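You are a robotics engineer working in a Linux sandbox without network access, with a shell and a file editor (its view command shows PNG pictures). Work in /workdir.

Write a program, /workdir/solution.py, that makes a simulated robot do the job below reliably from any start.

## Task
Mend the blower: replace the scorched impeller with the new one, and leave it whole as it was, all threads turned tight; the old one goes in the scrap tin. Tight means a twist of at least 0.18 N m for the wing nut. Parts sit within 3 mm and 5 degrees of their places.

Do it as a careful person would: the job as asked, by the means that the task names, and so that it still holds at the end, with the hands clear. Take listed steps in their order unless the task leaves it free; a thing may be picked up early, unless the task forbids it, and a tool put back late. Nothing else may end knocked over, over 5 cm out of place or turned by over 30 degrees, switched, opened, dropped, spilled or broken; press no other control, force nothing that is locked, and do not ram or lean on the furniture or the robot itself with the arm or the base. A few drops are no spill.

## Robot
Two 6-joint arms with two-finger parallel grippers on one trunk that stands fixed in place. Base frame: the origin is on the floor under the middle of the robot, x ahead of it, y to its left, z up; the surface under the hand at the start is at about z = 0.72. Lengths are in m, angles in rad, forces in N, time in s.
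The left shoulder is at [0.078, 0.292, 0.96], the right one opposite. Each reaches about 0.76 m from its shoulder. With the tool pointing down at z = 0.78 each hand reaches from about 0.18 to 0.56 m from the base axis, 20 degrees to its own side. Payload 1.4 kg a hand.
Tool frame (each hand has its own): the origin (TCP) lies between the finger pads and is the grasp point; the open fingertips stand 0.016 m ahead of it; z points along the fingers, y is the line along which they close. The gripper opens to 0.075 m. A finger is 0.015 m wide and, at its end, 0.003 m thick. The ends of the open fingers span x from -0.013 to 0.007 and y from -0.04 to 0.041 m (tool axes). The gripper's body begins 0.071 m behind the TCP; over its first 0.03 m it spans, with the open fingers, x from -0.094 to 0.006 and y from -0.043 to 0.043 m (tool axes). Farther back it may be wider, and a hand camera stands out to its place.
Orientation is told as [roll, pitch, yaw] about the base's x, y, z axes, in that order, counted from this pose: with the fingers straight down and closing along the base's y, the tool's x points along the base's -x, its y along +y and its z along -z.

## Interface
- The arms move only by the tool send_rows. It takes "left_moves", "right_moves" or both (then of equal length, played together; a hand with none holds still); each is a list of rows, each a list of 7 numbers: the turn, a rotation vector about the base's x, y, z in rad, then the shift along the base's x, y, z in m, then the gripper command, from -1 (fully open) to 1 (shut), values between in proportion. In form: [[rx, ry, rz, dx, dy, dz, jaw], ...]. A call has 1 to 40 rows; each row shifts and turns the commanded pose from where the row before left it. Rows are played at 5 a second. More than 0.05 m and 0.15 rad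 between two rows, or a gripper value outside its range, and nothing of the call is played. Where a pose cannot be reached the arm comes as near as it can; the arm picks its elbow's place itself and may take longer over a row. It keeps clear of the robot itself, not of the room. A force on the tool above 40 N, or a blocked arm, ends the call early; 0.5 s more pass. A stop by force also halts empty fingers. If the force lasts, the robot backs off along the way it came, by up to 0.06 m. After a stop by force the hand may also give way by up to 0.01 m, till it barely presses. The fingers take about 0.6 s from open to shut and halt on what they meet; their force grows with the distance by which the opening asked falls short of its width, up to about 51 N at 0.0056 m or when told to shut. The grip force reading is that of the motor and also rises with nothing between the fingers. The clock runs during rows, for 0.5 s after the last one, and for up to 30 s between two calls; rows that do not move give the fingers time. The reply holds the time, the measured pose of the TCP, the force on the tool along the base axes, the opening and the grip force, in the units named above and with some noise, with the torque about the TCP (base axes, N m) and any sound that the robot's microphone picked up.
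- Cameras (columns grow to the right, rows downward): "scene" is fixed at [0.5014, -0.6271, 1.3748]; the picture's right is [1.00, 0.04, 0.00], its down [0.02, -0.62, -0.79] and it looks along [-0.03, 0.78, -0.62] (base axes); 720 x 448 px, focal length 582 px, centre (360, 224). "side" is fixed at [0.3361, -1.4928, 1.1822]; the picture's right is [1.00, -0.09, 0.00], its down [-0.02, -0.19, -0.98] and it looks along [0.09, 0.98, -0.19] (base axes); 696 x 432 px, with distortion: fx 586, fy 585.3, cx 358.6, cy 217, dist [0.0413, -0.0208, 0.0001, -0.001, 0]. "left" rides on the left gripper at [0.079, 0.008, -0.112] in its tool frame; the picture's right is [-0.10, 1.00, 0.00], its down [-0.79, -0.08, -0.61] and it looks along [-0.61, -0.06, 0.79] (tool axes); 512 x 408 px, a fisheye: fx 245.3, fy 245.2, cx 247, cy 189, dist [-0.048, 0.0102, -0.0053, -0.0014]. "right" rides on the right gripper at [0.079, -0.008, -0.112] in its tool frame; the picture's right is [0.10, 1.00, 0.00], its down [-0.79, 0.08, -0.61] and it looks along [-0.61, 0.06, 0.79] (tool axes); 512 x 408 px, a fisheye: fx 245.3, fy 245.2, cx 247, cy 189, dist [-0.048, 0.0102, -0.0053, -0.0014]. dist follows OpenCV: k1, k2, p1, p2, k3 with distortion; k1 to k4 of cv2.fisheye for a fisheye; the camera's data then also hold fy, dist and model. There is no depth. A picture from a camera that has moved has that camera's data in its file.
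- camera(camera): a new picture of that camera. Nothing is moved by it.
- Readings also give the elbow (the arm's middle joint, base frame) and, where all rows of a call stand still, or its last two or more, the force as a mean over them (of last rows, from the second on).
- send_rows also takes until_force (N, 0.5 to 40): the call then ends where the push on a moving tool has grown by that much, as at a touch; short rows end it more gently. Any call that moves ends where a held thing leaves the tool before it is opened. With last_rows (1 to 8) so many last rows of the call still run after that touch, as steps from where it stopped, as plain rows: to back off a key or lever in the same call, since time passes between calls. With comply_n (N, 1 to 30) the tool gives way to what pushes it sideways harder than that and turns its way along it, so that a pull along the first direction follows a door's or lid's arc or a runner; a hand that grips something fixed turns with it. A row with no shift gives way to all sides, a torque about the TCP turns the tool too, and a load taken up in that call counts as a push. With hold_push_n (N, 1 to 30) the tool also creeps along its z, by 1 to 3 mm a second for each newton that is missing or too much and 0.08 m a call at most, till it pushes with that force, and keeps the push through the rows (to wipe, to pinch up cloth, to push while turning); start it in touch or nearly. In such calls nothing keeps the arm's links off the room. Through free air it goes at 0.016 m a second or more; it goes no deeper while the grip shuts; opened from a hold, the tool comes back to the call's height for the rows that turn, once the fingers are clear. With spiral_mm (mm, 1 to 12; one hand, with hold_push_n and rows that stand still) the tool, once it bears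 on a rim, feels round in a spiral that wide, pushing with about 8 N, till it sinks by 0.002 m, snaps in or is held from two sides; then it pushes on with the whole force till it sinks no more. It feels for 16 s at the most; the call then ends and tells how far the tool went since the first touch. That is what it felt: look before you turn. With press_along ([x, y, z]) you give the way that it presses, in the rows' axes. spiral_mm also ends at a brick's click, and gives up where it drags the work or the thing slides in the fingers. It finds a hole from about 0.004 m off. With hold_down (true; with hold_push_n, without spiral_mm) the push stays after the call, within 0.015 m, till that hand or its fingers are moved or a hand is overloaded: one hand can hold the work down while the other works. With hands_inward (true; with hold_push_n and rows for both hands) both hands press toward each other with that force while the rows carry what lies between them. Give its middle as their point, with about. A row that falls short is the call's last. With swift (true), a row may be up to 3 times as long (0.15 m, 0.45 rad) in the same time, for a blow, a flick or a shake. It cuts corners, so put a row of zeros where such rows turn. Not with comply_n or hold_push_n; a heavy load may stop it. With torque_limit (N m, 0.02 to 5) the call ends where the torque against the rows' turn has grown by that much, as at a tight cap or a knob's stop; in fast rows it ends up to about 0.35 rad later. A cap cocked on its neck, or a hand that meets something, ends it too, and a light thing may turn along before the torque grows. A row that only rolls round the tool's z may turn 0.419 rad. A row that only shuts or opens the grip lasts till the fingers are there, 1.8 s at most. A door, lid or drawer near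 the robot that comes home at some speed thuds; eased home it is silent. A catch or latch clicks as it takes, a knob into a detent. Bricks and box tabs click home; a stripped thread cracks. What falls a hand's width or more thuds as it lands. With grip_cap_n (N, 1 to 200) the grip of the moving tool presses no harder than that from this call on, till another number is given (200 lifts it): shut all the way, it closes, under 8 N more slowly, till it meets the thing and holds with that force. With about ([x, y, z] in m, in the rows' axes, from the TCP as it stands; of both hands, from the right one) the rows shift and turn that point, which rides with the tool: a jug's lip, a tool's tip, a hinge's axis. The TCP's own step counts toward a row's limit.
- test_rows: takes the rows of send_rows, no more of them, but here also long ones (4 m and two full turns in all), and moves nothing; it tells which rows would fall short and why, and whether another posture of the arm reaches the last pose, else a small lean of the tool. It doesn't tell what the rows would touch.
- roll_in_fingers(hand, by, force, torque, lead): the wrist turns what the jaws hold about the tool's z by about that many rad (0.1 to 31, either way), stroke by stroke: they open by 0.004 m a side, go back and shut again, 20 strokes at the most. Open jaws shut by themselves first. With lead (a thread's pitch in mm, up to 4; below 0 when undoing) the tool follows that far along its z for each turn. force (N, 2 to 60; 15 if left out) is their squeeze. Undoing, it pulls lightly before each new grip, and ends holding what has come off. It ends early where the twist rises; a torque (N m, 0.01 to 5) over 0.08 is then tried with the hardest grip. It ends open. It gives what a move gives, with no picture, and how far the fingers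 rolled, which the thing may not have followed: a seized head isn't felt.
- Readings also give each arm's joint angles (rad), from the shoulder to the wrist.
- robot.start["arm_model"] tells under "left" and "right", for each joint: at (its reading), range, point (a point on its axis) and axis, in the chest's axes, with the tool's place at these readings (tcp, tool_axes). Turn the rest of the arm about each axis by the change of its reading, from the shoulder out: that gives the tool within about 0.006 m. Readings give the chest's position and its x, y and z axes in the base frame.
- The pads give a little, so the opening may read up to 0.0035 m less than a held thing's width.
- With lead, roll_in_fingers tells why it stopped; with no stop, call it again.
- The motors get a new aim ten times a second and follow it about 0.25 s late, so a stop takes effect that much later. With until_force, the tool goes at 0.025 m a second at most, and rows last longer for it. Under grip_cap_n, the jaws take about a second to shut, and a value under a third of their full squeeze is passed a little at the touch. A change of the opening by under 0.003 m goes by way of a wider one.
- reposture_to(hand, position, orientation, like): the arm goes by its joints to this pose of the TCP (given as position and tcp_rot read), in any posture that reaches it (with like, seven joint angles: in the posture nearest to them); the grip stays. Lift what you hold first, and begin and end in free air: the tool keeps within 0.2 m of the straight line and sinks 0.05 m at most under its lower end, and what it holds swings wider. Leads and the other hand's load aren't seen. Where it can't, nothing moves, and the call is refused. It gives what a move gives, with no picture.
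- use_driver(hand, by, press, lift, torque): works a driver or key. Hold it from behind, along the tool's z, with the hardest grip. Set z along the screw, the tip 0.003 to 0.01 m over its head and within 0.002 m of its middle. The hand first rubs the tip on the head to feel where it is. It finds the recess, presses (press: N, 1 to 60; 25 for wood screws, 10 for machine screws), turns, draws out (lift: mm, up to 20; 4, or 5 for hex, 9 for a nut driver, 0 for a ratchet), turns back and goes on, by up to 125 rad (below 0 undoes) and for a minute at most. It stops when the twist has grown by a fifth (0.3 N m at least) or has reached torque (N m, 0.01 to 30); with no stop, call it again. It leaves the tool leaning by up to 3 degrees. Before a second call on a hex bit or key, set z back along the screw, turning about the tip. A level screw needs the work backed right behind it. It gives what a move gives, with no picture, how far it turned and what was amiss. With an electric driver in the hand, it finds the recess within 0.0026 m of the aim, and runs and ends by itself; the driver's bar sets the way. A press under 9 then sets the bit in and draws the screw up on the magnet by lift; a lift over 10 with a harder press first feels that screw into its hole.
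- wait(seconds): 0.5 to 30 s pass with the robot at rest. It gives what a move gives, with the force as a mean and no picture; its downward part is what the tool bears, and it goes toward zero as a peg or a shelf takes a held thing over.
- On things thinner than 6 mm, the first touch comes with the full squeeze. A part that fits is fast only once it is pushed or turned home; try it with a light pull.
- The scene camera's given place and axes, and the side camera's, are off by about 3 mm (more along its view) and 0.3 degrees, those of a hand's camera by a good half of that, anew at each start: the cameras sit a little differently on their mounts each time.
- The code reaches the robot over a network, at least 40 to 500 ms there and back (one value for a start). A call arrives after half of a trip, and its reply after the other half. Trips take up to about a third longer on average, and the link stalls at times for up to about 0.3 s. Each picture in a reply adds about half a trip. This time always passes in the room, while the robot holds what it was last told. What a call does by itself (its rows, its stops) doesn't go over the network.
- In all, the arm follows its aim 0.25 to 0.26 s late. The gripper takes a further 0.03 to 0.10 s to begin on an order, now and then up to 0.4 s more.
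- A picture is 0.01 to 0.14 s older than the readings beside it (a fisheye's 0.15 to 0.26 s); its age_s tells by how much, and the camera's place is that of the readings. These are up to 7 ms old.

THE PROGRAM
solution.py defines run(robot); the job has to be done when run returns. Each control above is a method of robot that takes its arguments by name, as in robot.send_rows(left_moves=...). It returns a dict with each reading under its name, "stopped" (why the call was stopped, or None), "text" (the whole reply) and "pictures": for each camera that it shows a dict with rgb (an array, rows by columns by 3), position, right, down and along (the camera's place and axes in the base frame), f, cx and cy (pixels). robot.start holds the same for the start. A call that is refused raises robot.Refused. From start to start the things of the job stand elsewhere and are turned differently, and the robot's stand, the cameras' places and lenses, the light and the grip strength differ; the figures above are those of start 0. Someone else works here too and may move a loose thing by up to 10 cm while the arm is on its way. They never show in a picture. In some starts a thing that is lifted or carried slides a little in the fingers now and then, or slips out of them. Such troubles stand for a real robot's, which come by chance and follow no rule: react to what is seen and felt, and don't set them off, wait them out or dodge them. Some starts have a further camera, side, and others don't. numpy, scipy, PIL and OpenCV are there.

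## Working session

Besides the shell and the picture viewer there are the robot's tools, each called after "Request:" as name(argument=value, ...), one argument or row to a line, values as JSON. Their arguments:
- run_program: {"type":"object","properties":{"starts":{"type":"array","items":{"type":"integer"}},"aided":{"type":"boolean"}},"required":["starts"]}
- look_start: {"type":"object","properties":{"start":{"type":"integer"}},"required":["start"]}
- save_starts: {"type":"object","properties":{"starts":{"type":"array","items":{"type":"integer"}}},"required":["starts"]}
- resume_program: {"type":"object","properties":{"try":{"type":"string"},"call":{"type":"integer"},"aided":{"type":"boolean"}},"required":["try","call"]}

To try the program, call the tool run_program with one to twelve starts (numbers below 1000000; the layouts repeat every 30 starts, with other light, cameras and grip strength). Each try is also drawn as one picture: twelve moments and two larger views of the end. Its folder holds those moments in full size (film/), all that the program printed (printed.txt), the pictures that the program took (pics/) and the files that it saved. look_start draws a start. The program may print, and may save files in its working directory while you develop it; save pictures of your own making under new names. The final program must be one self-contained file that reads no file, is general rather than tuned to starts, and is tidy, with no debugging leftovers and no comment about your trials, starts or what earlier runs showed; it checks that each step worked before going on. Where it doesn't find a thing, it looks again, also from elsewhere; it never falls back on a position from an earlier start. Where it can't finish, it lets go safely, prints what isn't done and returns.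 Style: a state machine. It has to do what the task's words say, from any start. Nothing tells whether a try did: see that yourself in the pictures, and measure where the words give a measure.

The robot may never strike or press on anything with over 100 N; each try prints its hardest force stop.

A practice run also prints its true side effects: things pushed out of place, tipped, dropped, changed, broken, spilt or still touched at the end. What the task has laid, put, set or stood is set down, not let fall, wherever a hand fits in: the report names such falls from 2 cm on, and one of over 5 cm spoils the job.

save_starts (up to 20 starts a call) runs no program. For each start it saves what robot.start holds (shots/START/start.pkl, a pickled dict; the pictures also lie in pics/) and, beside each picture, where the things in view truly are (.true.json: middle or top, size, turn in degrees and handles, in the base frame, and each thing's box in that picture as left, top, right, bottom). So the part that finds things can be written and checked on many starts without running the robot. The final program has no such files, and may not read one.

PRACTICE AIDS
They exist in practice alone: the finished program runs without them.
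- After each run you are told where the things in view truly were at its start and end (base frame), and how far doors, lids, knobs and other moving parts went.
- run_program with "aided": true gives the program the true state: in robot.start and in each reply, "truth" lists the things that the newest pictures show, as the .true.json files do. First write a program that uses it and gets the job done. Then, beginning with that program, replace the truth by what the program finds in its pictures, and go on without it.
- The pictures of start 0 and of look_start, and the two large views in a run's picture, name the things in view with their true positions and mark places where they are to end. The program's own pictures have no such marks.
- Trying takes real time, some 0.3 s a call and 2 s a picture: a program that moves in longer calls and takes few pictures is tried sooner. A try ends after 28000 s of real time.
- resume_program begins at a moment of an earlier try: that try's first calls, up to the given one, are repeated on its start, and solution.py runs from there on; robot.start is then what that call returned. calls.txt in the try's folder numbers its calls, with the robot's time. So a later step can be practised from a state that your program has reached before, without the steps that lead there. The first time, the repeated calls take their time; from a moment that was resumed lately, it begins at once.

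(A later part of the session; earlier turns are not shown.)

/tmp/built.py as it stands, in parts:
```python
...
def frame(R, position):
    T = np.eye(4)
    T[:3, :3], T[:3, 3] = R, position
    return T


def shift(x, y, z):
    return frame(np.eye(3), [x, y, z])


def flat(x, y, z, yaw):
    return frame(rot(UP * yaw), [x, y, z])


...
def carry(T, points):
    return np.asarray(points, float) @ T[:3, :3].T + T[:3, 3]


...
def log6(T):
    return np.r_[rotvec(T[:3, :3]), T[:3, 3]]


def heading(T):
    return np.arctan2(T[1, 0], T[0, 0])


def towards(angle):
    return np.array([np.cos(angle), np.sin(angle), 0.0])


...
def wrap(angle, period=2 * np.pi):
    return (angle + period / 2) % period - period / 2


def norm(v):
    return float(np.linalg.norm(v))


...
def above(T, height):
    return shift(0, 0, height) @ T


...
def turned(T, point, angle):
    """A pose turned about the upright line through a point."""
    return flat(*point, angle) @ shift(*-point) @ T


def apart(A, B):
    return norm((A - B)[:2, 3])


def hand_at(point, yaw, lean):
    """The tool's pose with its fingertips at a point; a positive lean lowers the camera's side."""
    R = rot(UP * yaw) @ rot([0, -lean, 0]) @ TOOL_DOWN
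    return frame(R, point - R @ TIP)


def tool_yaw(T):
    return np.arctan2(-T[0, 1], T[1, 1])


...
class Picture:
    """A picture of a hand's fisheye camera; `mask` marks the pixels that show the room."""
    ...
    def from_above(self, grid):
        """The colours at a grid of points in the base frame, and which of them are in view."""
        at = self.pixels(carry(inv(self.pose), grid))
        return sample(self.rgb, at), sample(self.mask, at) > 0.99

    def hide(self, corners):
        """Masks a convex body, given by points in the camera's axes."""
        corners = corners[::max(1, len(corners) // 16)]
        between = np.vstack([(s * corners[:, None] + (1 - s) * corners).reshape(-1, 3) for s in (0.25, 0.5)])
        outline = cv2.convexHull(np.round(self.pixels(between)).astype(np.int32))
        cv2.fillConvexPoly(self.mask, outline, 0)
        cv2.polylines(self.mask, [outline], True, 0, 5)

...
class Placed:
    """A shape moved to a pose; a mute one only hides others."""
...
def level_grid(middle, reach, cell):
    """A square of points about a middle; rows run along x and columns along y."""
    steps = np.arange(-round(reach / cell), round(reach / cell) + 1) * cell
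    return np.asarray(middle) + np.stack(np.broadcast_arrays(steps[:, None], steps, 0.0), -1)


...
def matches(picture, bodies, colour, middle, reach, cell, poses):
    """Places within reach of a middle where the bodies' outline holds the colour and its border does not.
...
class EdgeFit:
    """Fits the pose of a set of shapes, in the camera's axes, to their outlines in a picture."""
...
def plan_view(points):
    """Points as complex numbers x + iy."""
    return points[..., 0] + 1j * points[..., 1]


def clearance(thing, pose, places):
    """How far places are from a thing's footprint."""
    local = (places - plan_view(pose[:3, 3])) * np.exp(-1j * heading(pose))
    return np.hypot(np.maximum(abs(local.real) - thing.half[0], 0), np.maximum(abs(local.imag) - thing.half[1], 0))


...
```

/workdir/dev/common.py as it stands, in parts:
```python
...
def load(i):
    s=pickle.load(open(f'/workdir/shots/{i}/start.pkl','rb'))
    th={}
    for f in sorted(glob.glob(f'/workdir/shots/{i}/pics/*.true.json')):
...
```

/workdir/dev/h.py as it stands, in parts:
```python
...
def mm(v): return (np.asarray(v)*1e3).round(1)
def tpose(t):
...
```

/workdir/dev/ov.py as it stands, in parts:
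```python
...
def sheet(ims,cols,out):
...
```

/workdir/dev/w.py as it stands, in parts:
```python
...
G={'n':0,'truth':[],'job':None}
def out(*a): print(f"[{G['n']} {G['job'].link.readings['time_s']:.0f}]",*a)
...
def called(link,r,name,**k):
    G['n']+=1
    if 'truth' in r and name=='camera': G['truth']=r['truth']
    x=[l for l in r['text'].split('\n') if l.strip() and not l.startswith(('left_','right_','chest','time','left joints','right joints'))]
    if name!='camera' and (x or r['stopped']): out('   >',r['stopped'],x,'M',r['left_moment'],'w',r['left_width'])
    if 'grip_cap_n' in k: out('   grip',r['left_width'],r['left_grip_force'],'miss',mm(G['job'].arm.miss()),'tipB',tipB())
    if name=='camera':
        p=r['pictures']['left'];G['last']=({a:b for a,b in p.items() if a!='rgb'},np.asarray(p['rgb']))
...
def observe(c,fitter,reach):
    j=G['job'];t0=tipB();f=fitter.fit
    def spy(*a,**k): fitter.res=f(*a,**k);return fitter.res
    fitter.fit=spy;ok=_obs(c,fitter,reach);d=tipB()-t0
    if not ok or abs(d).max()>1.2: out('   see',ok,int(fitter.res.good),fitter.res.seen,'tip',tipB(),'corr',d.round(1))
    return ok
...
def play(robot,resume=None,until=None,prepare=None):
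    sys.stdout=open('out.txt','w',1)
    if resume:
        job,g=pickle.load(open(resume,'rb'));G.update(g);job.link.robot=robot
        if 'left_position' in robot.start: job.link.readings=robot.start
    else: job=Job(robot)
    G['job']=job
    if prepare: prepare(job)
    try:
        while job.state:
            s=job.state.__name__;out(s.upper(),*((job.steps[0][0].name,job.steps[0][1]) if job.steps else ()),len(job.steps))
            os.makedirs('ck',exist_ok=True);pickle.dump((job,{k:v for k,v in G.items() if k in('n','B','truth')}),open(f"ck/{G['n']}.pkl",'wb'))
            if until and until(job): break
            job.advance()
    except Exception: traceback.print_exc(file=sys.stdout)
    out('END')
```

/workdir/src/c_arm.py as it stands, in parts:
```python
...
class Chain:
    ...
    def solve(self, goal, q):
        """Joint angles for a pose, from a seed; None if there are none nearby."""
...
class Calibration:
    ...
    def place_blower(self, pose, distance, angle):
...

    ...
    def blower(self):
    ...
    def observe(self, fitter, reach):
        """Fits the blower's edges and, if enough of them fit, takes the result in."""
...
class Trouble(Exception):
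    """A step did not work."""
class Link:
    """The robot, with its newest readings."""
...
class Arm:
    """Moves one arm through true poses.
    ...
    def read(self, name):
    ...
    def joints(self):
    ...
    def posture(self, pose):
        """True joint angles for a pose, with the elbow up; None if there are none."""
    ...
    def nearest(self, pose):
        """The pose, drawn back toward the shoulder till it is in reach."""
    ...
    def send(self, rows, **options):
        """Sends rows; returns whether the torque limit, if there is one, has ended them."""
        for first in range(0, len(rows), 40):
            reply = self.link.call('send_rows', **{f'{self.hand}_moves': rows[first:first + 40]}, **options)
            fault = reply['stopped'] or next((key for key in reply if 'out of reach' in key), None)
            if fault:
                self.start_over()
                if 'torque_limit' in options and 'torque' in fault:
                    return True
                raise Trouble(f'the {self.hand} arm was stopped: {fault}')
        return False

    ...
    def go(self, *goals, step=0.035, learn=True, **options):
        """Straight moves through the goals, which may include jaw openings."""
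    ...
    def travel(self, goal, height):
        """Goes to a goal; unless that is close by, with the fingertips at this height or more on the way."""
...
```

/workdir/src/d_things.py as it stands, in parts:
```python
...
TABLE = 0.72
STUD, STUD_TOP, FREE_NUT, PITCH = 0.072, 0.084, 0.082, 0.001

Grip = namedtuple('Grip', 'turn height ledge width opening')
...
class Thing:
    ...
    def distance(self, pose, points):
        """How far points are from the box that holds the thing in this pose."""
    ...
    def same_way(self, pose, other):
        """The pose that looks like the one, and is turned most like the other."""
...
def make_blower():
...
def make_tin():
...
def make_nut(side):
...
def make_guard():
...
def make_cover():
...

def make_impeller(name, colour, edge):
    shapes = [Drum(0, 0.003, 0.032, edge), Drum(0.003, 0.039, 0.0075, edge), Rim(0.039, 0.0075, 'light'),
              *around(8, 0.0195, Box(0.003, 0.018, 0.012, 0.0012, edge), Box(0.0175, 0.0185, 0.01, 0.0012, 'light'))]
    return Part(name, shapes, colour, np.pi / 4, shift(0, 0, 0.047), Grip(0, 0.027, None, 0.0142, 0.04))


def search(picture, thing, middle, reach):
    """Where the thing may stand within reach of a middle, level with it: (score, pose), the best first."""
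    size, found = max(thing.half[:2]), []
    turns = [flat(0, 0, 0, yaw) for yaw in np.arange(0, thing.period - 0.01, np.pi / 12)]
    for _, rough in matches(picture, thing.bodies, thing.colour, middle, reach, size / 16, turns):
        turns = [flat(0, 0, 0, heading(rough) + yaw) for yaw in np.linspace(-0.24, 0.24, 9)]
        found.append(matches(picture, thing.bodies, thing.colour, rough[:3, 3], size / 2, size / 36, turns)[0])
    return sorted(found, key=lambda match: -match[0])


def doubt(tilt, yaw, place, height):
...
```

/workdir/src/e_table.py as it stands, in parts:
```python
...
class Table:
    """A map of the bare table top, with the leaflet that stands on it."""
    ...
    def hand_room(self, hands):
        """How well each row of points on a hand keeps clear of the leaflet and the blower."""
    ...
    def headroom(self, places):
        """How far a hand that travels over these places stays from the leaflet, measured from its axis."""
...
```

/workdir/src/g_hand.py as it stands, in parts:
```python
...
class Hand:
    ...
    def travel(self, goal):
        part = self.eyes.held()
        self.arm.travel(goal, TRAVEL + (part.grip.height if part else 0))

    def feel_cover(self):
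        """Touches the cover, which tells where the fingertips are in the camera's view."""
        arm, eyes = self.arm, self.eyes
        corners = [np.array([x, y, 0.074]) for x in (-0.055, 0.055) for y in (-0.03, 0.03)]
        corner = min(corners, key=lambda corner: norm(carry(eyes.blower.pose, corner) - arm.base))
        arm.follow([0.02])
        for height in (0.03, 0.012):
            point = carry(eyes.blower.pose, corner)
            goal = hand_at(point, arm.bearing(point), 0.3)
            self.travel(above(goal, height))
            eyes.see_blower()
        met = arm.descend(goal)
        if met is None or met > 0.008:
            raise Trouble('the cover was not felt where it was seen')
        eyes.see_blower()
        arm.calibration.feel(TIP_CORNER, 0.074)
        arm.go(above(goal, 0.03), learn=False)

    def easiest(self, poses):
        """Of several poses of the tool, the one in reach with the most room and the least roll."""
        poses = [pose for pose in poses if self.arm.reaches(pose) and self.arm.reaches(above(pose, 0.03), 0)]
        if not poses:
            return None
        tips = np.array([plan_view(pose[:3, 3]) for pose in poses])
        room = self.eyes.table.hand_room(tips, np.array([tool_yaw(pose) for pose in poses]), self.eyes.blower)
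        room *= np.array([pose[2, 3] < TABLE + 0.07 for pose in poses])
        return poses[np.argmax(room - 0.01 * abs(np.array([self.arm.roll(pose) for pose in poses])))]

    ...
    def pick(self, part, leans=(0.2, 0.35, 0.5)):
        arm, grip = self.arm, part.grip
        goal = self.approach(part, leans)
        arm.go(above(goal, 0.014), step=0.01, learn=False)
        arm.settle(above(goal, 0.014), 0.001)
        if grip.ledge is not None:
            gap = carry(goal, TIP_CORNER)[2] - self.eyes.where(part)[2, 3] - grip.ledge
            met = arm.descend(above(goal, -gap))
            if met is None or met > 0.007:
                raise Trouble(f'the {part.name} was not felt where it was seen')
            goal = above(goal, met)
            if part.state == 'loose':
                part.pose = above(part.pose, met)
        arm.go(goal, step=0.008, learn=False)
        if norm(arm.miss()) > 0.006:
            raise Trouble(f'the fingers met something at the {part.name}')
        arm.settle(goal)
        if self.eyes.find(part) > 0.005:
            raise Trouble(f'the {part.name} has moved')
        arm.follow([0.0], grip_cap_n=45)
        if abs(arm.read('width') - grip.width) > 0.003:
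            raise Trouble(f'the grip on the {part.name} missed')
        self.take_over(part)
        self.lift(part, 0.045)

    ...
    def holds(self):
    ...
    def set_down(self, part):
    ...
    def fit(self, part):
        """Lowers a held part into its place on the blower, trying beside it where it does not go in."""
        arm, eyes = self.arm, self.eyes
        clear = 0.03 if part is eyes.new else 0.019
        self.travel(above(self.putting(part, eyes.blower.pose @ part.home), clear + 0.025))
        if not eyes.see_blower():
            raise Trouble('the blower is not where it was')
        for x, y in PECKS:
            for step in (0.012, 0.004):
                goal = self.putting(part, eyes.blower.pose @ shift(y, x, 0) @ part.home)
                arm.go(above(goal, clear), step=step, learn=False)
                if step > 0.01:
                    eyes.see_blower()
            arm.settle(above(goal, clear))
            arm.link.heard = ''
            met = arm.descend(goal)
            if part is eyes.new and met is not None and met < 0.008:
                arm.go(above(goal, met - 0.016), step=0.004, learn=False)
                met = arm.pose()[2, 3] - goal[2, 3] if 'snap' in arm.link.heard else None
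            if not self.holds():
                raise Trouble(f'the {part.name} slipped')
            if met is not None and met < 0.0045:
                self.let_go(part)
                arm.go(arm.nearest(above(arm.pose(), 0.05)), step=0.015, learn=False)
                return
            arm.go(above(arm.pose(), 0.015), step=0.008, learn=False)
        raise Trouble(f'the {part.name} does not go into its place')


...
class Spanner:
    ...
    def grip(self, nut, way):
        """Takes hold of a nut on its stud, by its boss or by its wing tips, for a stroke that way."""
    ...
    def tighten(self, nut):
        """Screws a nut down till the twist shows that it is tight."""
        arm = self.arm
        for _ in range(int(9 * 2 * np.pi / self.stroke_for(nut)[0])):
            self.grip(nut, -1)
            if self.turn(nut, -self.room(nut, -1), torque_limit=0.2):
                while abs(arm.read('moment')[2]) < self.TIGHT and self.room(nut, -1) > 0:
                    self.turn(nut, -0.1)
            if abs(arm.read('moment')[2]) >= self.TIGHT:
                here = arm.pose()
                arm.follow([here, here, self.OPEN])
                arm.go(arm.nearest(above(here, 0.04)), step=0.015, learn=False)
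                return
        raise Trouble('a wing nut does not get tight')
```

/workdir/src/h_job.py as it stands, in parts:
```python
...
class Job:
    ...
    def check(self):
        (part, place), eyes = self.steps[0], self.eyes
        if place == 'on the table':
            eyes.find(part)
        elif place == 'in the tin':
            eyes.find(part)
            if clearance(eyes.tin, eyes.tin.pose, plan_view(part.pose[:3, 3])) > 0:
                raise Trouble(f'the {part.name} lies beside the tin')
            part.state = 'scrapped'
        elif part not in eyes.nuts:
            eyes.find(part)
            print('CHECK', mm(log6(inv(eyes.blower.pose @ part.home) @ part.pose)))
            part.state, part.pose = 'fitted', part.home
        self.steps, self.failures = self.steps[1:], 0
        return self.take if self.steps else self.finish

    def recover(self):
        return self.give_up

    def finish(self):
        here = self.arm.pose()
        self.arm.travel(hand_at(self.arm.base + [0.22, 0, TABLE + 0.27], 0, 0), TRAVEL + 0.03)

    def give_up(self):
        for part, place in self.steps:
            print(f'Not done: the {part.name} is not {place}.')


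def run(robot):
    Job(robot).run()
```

```bash
cd /workdir; cat > src/f_eyes.py <<'E'


# ---------------------------------------------------------------- keeping track of the things

class Eyes:
    """Finds and follows the things with the working hand's camera."""

    def __init__(self, arm):
        self.arm, self.calibration = arm, arm.calibration
        self.blower, self.tin, self.table = make_blower(), make_tin(), None
        self.nuts, self.guard, self.cover = [make_nut(1), make_nut(-1)], make_guard(), make_cover()
        self.old = make_impeller('scorched impeller', 'brown', 'any', None)
        self.new = make_impeller('new impeller', 'orange', 'orange', 0.018)
        self.new.state, self.new.pose = 'loose', None
        self.parts = [self.cover, self.guard, *self.nuts, self.old, self.new]
        self.aside = -0.17

    def held(self):
        return next((part for part in self.parts if part.state == 'held'), None)

    def where(self, thing):
        """A thing's pose in the base frame."""
        if thing.state == 'fitted':
            return self.blower.pose @ thing.pose
        return self.arm.camera() @ thing.pose if thing.state == 'held' else thing.pose

    def set_height(self, part, height):
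        """Moves a part along the line of sight to the height at which it was felt."""
        pose, camera = self.where(part), self.arm.camera()
        ray = (pose - camera)[:3, 3]
        pose = shift(*ray * (height - pose[2, 3]) / ray[2]) @ pose
        part.pose = inv(camera) @ pose if part.state == 'held' else pose

    def look(self):
        """A picture; a part in the hand is measured in it and then masked."""
        picture, part = self.arm.look(), self.held()
        if part and part not in self.nuts:
            self.follow(picture, part)
        for shape in part.shapes if part else ():
            picture.hide(carry(part.pose, shape.corners))
        return picture

    def follow(self, picture, part):
        """Measures a part in the hand; its distance from the camera is left alone unless it has slid."""
        fitter, spread = EdgeFit(picture, part.shapes), doubt(0.03, 0.04, 0.002, 0.002)
        ray = inv(part.pose)[:3, 3] / norm(part.pose[:3, 3])
        spread[3:, 3:] -= np.outer(ray, ray) * 0.999 * 0.002 ** 2
        fit = fitter.fit(part.pose, spread, 0)
        if fit.good < 0.5 * fit.seen or norm((fit.pose - part.pose)[:3, 3]) > 0.003:
            slid = fitter.fit(part.pose, doubt(0.1, 0.05, 0.005, 0.005), 24)
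            fit = slid if slid.good > 1.15 * fit.good else fit
        if fit.good > max(20, 0.3 * fit.seen):
            part.pose = fit.pose

    def see_blower(self, picture=None, reach=30):
        """Corrects the arm's calibration by a view of the blower; returns whether it was seen."""
        picture = picture or self.look()
        shapes = self.blower.shapes + [Placed(part.pose, shape, mute=part is not self.cover)
                                       for part in self.parts if part.state == 'fitted' for shape in part.shapes]
        seen = self.calibration.observe(EdgeFit(picture, shapes), reach)
        picture.pose, self.blower.pose = self.arm.camera(), self.calibration.blower
        return seen

    def hover(self, point, height, roll=0.0, lean=0.2):
        pose = hand_at([*point[:2], TABLE + height], self.arm.bearing(point) + roll, lean)
        return self.arm.nearest(shift(*-0.02 * towards(self.arm.bearing(point))) @ pose)

    def sweep(self, radius=0.25, roll=0.0):
        """Pictures of the whole table from above, from other places than the last time."""
        pictures = []
        for bearing in np.radians([-25, -45, -5, 15, 40, 65]) + self.aside:
            point = self.arm.base + radius * towards(bearing) + (TABLE + 0.25 + 0.1 * radius) * UP
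            self.arm.travel(hand_at(point, bearing + roll, 0 if roll else 0.28 - 0.12 * bearing), point[2] - 0.01)
            pictures.append(self.look())
            if self.blower.pose is not None and abs(self.arm.bearing(self.blower.pose[:3, 3]) - bearing) < 0.6:
                self.see_blower(pictures[-1])
        self.aside = 0 if self.aside else -0.17
        return pictures

    def confirm(self, picture, thing, pose):
        """A thing's pose by its edges, from a rough one, and the share of them that bears it out."""
        spread = doubt(0.01, 0.1, 0.01, 0.001) if thing is self.tin else doubt(0.08, 0.1, 0.005, 0.004)
        starts = [pose, pose @ flat(0, 0, 0, np.pi / 2)] if thing is self.tin else [pose]
        fitter = EdgeFit(picture, thing.shapes)
        fit = max((fitter.fit(inv(picture.pose) @ start, spread, 10, 0.05) for start in starts), key=lambda f: f.good)
        return fit.good / fit.seen * (fit.good > 15), picture.pose @ fit.pose

    def sightings(self, picture, thing, middle, reach):
        """Poses of a thing near a middle that its colour and its edges bear out, as (score, pose)."""
        found = []
        for score, pose in search(picture, thing, middle, reach):
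            if thing in self.nuts:
                others = [other for other in self.parts if other is not thing and other.state == 'loose']
                if score > 0.6 and all(other.pose is None or other.distance(other.pose, pose[:3, 3]) > 0.004
                                       for other in others):
                    found.append((score, pose))
            elif score > 0.4:
                borne, pose = self.confirm(picture, thing, pose)
                if borne > 0.33:
                    found.append((score * borne, pose))
        return sorted(found, key=lambda match: -match[0])

    def candidates(self, pictures, thing, farthest, level=0.0):
        """Where the thing may stand, anywhere on the table, the likeliest first."""
        middles = level_grid([0.45, 0.2, TABLE + level], 0.44, 0.22).reshape(-1, 3)
        middles = middles[(np.linalg.norm((middles - self.arm.base)[:, :2], axis=1) < farthest) & (middles[:, 0] > 0.1)]
        found = []
        for picture, middle in product(pictures, middles):
            if picture.from_above(level_grid(middle, 0.1, 0.05))[1].mean() > 0.4:
                found += self.sightings(picture, thing, middle, 0.12)
        poses = [pose for _, pose in sorted(found, key=lambda match: -match[0])
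                 if apart(pose, shift(*self.arm.base)) < farthest]
        return [pose for i, pose in enumerate(poses) if all(apart(pose, other) > 0.05 for other in poses[:i])]

    def find_blower(self):
        """Finds the blower and calibrates the arm by views of it from several sides."""
        before, self.blower.pose = self.blower.pose, None
        for pose in self.candidates(self.sweep(), self.blower, 0.66)[:3]:
            pose = pose if before is None else self.blower.same_way(pose, before)
            self.calibration.place_blower(flat(*pose[:2, 3], TABLE, heading(pose)), 0.015, 0.1)
            seen = 0
            for view in ((0.2, 0, 0.1), (0.16, 0, 0.3), (0.13, -1.3, 0.2), (0.13, 1.3, 0.2), (0.12, 0, 0)):
                self.arm.travel(self.hover(self.calibration.blower[:3, 3], *view), TABLE + (0.12 if seen else 0.26))
                seen += self.see_blower(reach=60 if seen < 2 else 30)
                if not seen:
                    break
            if seen >= 3:
                return
        self.blower.pose = before
        raise Trouble('the blower was not found')

    def find(self, thing):
        """Measures a thing from where the hand is; returns how far it is from where it was taken to be."""
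        before, picture = self.where(thing), self.look()
        if thing.state == 'fitted':
            self.see_blower(picture)
            return apart(self.where(thing), before)
        middle = [*before[:2, 3], TABLE] if thing is self.tin else before[:3, 3]
        for reach in (0.02, 0.13):
            for _, pose in self.sightings(picture, thing, np.array(middle), reach):
                thing.pose = thing.same_way(pose, before)
                return apart(thing.pose, before)
        raise Trouble(f'the {thing.name} is not where it was')

    def survey(self):
        """Maps the table, and finds the tin and the loose parts that are still needed."""
        pictures = self.sweep()
        for roll in (-1.3, 1.3):
            self.arm.travel(self.hover(self.blower.pose[:3, 3], 0.24, roll, 0.1), TABLE + 0.24)
            pictures.append(self.look())
            self.see_blower(pictures[-1])
        self.table = Table(pictures, self.blower)
        for thing, farthest in ((self.tin, 0.88), (self.new, 0.7)):
            if thing.state == 'loose':
                thing.pose = next(iter(self.candidates(pictures, thing, farthest)), None)
                if thing.pose is None:
                    raise Trouble(f'the {thing.name} was not found')
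        for part in self.parts:
            part.spot = None
        for part in (self.cover, self.guard, *self.nuts):
            if part.state == 'fitted':
                self.spot_for(part)

    def spot_for(self, part):
        """The place on the table that is kept for a part."""
        if part.spot is None:
            others = [other for other in self.parts if other is not part]
            taken = [(other, other.pose) for other in others if other.state == 'loose']
            taken += [(other, other.spot) for other in others if other.spot is not None]
            part.spot = self.table.spot_for(part, self.arm.base, taken + [(self.blower, self.blower.pose)])
        return part.spot
E
python - <<'E'
def sub(p,*pairs):
    s=open(p).read()
    for a,b in pairs:
        assert s.count(a)==1,(p,a,s.count(a));s=s.replace(a,b)
    open(p,'w').write(s)
sub('src/d_things.py',('def make_impeller(name, colour, edge):','def make_impeller(name, colour, edge, ledge):'),('Grip(0, 0.027, None, 0.0142, 0.04)','Grip(0, 0.027, ledge, 0.0142, 0.04)'),
 ('Box(0.0175, 0.0185, 0.01, 0.0012,','Box(0.0175, 0.0185, 0.01, 0.001,'))
sub('src/c_arm.py',('''                if 'torque_limit' in options and 'torque' in fault:
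                    return True
''','''                if ('torque_limit' in options and 'torque' in fault) or ('grip_cap_n' in options and 'left the' in fault):
                    return True
'''))
sub('src/g_hand.py',('''        part = self.eyes.held()
        self.arm.travel(goal, TRAVEL + (part.grip.height if part else 0))
''','''        """Goes to a goal over the things on the table, and round the leaflet."""
        part, table = self.eyes.held(), self.eyes.table
        height, here = TRAVEL + (part.grip.height if part else 0), self.arm.pose()
        if table and apart(here, goal) > 0.15:
            way = here[:3, 3] + np.linspace(0.25, 0.75, 5)[:, None] * (goal - here)[:3, 3]
            room = table.headroom(way)
            if room.min() < 0.13:
                point = way[room.argmin()] - (0.15 - room.min()) * towards(heading(table.leaflet.pose) + np.pi / 2)
                turn = self.arm.bearing(point) - self.arm.bearing(goal[:3, 3])
                via = turned(frame(goal[:3, :3], [*point[:2], height + 0.016]), point, turn)
                self.arm.travel(self.arm.nearest(via), height)
        self.arm.travel(goal, height)
'''),
('''        tips = np.array([plan_view(pose[:3, 3]) for pose in poses])
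        room = self.eyes.table.hand_room(tips, np.array([tool_yaw(pose) for pose in poses]), self.eyes.blower)
        room *= np.array([pose[2, 3] < TABLE + 0.07 for pose in poses])
''','''        room = self.eyes.table.hand_room(np.array([carry(pose, HAND) for pose in poses]))
'''),
('''            if part.state == 'loose':
                part.pose = above(part.pose, met)
''','''            if part.state == 'loose':
                part.pose = above(part.pose, met)
        level = self.eyes.where(part)[2, 3]
'''),
('''            raise Trouble(f'the {part.name} has moved')
''','''            raise Trouble(f'the {part.name} has moved')
        if part.state == 'loose':
            self.eyes.set_height(part, level)
'''),
('''            if met is None or met > 0.007:''','''            if met is None or met > 0.008:'''),
('''            if not self.holds():
                raise Trouble(f'the {part.name} slipped')
''','''            elif part is eyes.new and met is not None and met < 0.022:
                eyes.set_height(part, eyes.blower.pose[2, 3] + SHAFT_TOP)
            if not self.holds():
                raise Trouble(f'the {part.name} slipped')
'''),
('''                while abs(arm.read('moment')[2]) < self.TIGHT and self.room(nut, -1) > 0:
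                    self.turn(nut, -0.1)
''','''                while abs(arm.read('moment')[2]) < self.TIGHT and self.room(nut, -1) > 0:
                    self.turn(nut, -0.12)
'''),
)
sub('src/d_things.py',('STUD, STUD_TOP, FREE_NUT, PITCH = 0.072, 0.084, 0.082, 0.001','STUD, STUD_TOP, SHAFT_TOP, FREE_NUT, PITCH = 0.072, 0.084, 0.062, 0.082, 0.001'))
sub('src/h_job.py',("clearance(eyes.tin, eyes.tin.pose, plan_view(part.pose[:3, 3])) > 0","eyes.tin.distance(eyes.tin.pose, part.pose[:3, 3]) > 0"),
('''    def recover(self):
        return self.give_up
''','''    def recover(self):
        arm, eyes, part = self.arm, self.eyes, self.steps[0][0]
        if part.state == 'held' and self.hand.holds():
            arm.go(arm.nearest(above(arm.pose(), 0.03)), step=0.01, learn=False)
            self.hand.set_down(part)
            return self.take
        here = arm.pose()
        arm.follow([here, min(arm.read('width') + 0.03, 0.075)])
        arm.go(arm.nearest(above(here, max(0.02, TRAVEL - here[2, 3]))), step=0.015, learn=False)
        if eyes.table is None:
            return self.calibrate if eyes.blower.pose is None else self.survey
        if part.state == 'held':
            part.state, part.pose = 'loose', flat(*eyes.where(part)[:2, 3], TABLE, heading(eyes.where(part)))
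        for roll in (0, -1, 1):
            self.hand.travel(eyes.hover(here[:3, 3], 0.14, roll))
            eyes.see_blower()
        return self.take
'''))
E
cat >> dev/w.py <<'E'
_send=Arm.send
def send(a,rows,**o):
    q0=a.joints();c=a.commanded.copy();goal=a.goal.copy();way=a.way.copy();tr_=a.trail.copy()
    try: return _send(a,rows,**o)
    finally:
        if a.hand=='left':
            with open('sends.pkl','ab') as f: pickle.dump(dict(n=G['n'],who=[x.name for x in traceback.extract_stack()[-5:-1]],rows=len(rows),q0=q0,c=c,q=a.joints(),goal=goal,pose=a.pose(),way=way,trail=tr_,F=a.read('contact_force'),M=a.read('moment'),w=a.read('width'),g=a.read('grip_force')),f)
Arm.send=send
E
sed -i "s/    out('END')/    out('END cpu',round(time.process_time()))/" dev/w.py
python - <<'E'
p='/workdir/dev/w.py';s=open(p).read()
s=s.replace('''    def spy(*a,**k): fitter.res=f(*a,**k);return fitter.res
''','''    def spy(e,sp,*a,**k):
        fitter.res=f(e,sp,*a,**k);r=log6(inv(e)@fitter.res.pose);fitter.chi=r@np.linalg.solve(sp,r);return fitter.res
''').replace('''abs(d).max()>1.2: out('   see',ok,int(fitter.res.good),fitter.res.seen,''','''abs(d).max()>2 or fitter.chi>25: out('   see',ok,int(fitter.res.good),fitter.res.seen,'chi',round(fitter.chi),''')
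s=s.replace("out('   >',r['stopped'],x,","out('   >',[y[:110] for y in x] or r['stopped'],")
open(p,'w').write(s)
E
cat > dev/t6.py <<'E'
# replay of run 017 surveys: table maps and spots
from ov import *
from common import load
ims=[]
for i in range(12):
    start,log=pickle.load(open(f'/workdir/runs/017_start{i}/log.pkl','rb'));s,th=load(i)
    for r in log:
        for t in r['truth']: th.setdefault(t['name'],t)
    class Rb: pass
    Rb.start=start;link=Link(Rb);a=Arm(link,'left');e=Eyes(a);c=a.calibration;it=iter(log)
    def pic(h): r=next(it);q=a.posture(Picture(r['pictures']['left']).pose@inv(c.mount));a.joints=lambda:q;link.readings={'left_width':.075};return Picture(r['pictures']['left'],link.gains)
    link.picture=pic;t0=time.time()
    cs=e.candidates([e.look() for _ in range(5)],e.blower,.66);c.place_blower(flat(*cs[0][:2,3],TABLE,heading(cs[0])),.015,.1);ps=[]
    for _ in range(6): ps.append(e.look());e.see_blower(ps[-1],reach=60)
    ps=ps[2:4]+[e.look() for _ in range(5)];t1=time.time()
    t=e.table=Table(ps,e.blower);t2=time.time()
    for th_,far in((e.tin,.88),(e.new,.7)): th_.pose=next(iter(e.candidates(ps,th_,far)),None)
    t3=time.time()
    for p in (e.cover,e.guard,*e.nuts): e.spot_for(p)
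    B=tpose(th['blue fan cover']);B[2,3]=TABLE
    if np.cos(heading(B)-heading(c.blower))<0:B=B@flat(0,0,0,np.pi)
    X=c.blower@inv(B);Lf=t.leaflet.pose@inv(frame(rot([-0.47, 0, 0]), [0, 0.007, 0.113]))
    print(i,len(cs),*[(mm((x.pose-X@tpose(th[n]))[:3,3]),round(np.degrees(wrap(heading(x.pose)-heading(X@tpose(th[n])),x.period)))) for x,n in((e.tin,'scrap tin'),(e.new,'impeller')) if x.pose is not None],'leaf',mm(log6(inv(X@tpose(th['leaflet']))@Lf))[2:5] if 'leaflet' in th else None,np.diff([t0,t1,t2,t3,time.time()]).round(1))
    im=np.dstack([(t.room>0)*120+60,(t.inland>0)*100+(t.room>0)*60+40,(t.inland>0)*60]).astype(np.uint8);im=cv2.resize(im,None,fx=2,fy=2,interpolation=0)
    def draw(T,hx,hy,col):
        z=(carry(T,[[hx,hy,0],[hx,-hy,0],[-hx,-hy,0],[-hx,hy,0]])-t.places[0,0])/t.CELL*2;cv2.polylines(im,[np.int32(z[:,1::-1])],True,col)
    for p in e.parts:
        if p.spot is not None: draw(p.spot,*p.half[:2],(0,0,255))
    draw(c.blower,.105,.062,(0,0,0));draw(shift(*a.base),.01,.01,(255,255,255));draw(Lf,.21,.096,(255,255,255))
    if 'leaflet' in th: draw(X@tpose(th['leaflet']),.21,.096,(255,0,0))
    ims.append(im[::-1,::-1][:420,20:420].copy())
sheet(ims,4,'/tmp/a.png')
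E
cd dev; python t6.py
```

```text
0 1 (array([ 6.4, -3.3,  0.2]), 0) (array([ 0.9,  9.5, -6.2]), 0) leaf [ 4.5 -6.6  2. ] [ 8.6  0.4 27.5  0.4]
1 1 (array([ 12.7, -13.4,  -0.9]), 1) (array([-1.1,  0.6, -3.5]), 0) leaf [-2.5  2.4  5.1] [ 8.8  0.4 26.4  0.4]
2 1 (array([12.5, -4.2, -1.5]), 1) (array([-10.9,   4.8,  -5.6]), 1) leaf [34.1 -6.9  4.2] [ 9.1  0.4 29.   0.4]
3 1 (array([  9.3, -17.3,  -0.7]), -2) (array([-1. ,  9.3, -5.3]), 0) leaf [15.6 -5.9  5.1] [ 7.8  0.4 27.   0.3]
4 1 (array([ 29.5, -19.5,  -0.1]), 1) (array([10.4,  1.7, 10.2]), 1) leaf [-8.3  8.1 25.3] [ 9.2  0.4 27.7  0.3]
5 1 (array([13.3, -2.3, -0.4]), 2) (array([ 3.8,  6.1, -8. ]), 0) leaf [21.2 -0.1  4.6] [ 7.8  0.4 26.4  0.3]
6 1 (array([ 0.4, -4.7, -1.2]), 1) (array([-5.8,  2.9, -9.1]), -1) leaf [25.6  1.8  0.1] [ 8.4  0.4 23.8  0.4]
7 1 (array([ 9.5, -9.3, -0.9]), -1) (array([-10.5,   8.4,   4.9]), 0) leaf [ 8.4 -0.7  2. ] [ 7.6  0.4 26.6  0.4]Traceback (most recent call last):
  File "/workdir/dev/t6.py", line 19, in <module>
    for p in (e.cover,e.guard,*e.nuts): e.spot_for(p)
                                        ~~~~~~~~~~^^^
  File "/tmp/built.py", line 1225, in spot_for
    part.spot = self.table.spot_for(part, self.arm.base, taken + [(self.blower, self.blower.pose)])
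                ~~~~~~~~~~~~~~~~~~~^^^^^^^^^^^^^^^^^^^^^^^^^^^^^^^^^^^^^^^^^^^^^^^^^^^^^^^^^^^^^^^^
  File "/tmp/built.py", line 1045, in spot_for
    + [thing.distance(pose, covered).min(1) for thing, pose in taken], 0)
       ~~~~~~~~~~~~~~^^^^^^^^^^^^^^^
  File "/tmp/built.py", line 896, in distance
    return np.linalg.norm(np.maximum(abs(carry(inv(pose), points)) - self.half, 0), axis=-1)
                                               ~~~^^^^^^
  File "/tmp/built.py", line 46, in inv
    return frame(T[:3, :3].T, -T[:3, :3].T @ T[:3, 3])
                 ~^^^^^^^^
TypeError: 'NoneType' object is not subscriptable
```

View /tmp/a.png

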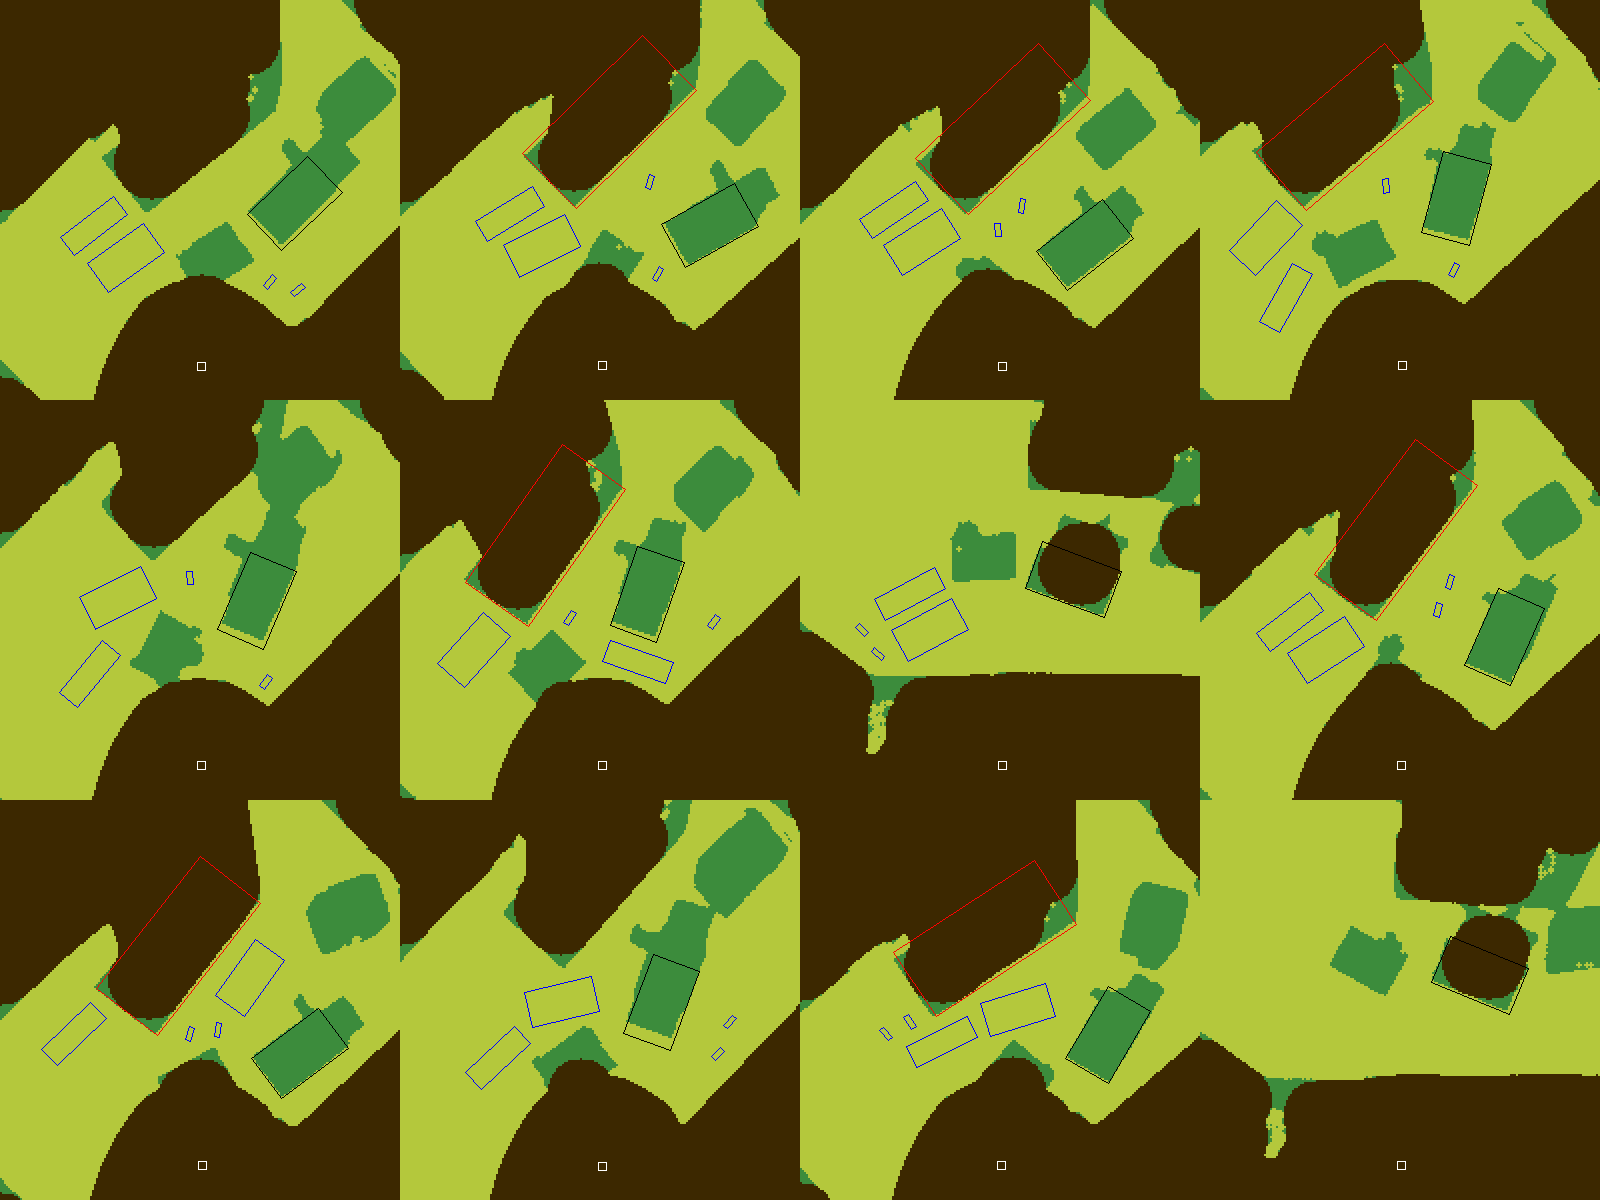

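```bash
cd /workdir; cat > dev/sub.py <<'E'
def sub(p,*pairs):
    p='/workdir/'+p;s=open(p).read()
    for a,b in pairs:
        assert s.count(a)==1,(p,a,s.count(a));s=s.replace(a,b)
    open(p,'w').write(s)
E
cd dev; python - <<'E'
from sub import sub
sub('src/d_things.py',('''    for _, rough in matches(picture, thing.bodies, thing.colour, middle, reach, size / 16, turns):
        turns''','''    for score, rough in matches(picture, thing.bodies, thing.colour, middle, reach, size / 16, turns):
        if score < 0.3:
            break
        turns'''))
sub('src/f_eyes.py',("if picture.from_above(level_grid(middle, 0.1, 0.05))[1].mean() > 0.4:","if picture.from_above(level_grid(middle, 0.1, 0.05))[1].any():"))
E
python t6.py 2>&1 | cut -c1-200
```

```text
0 1 (array([ 6.4, -3.3,  0.2]), 0) (array([ 1. ,  9.5, -6.2]), 0) leaf [ 4.5 -6.6  2. ] [4.9 0.4 7.5 0.4]
1 1 (array([ 12.7, -13.4,  -0.9]), 1) (array([-1.1,  0.6, -3.5]), 0) leaf [-2.5  2.4  5.1] [4.1 0.4 5.8 0.4]
2 1 (array([12.5, -4.2, -1.5]), 1) (array([-6.7,  6.1, -5. ]), 1) leaf [34.1 -6.9  4.2] [5.9 0.4 6.6 0.4]
3 1 (array([  9.3, -17.3,  -0.7]), -2) (array([-1. ,  9.3, -5.3]), 0) leaf [15.6 -5.9  5.1] [4.4 0.4 6.8 0.3]
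4 1 (array([10.7,  0.4,  0.8]), 1) (array([10.4,  1.7, 10.2]), 1) leaf [-8.3  8.1 25.3] [5.9 0.4 8.2 0.3]
5 1 (array([13.3, -2.3, -0.4]), 2) (array([ 3.8,  6.1, -7.9]), 0) leaf [21.2 -0.1  4.6] [5.2 0.4 8.1 0.3]
6 1 (array([ 0.4, -4.7, -1.2]), 1) (array([-5.8,  2.9, -9.1]), -1) leaf [25.6  1.8  0.1] [5.4 0.4 5.7 0.3]
7 1 (array([ 9.5, -9.3, -0.9]), -1) (array([-10.5,   8.4,   4.9]), 0) leaf [ 8.4 -0.7  2. ] [4.6 0.4 6.6 0.4]
8 1 (array([  8.8, -11.6,  -0.8]), -1) (array([-0.4,  2.4, -7.5]), 0) leaf [-14.9  -1.5   1.3] [4.2 0.4 4.1 0.4]
9 2 (array([  8.7, -16.2,  -3.7]), -1) (array([20.1, 16.5,  7.6]), 0) leaf [17.6 17.6 59.7] [5.5 0.4 6.8 0.4]
10 1 (array([ 7.7, -9.7, -1.9]), 0) (array([-9.1,  2.1, -7. ]), 0) leaf [45.6 -8.7  1.3] [5.1 0.4 5.6 0.4]
11 1 (array([-1.4,  9.2, -2.6]), 1) (array([ 6.2,  2.2, -5.3]), 0) leaf [11.6 -7.9  3.8] [5.1 0.4 6.4 0.4]
```

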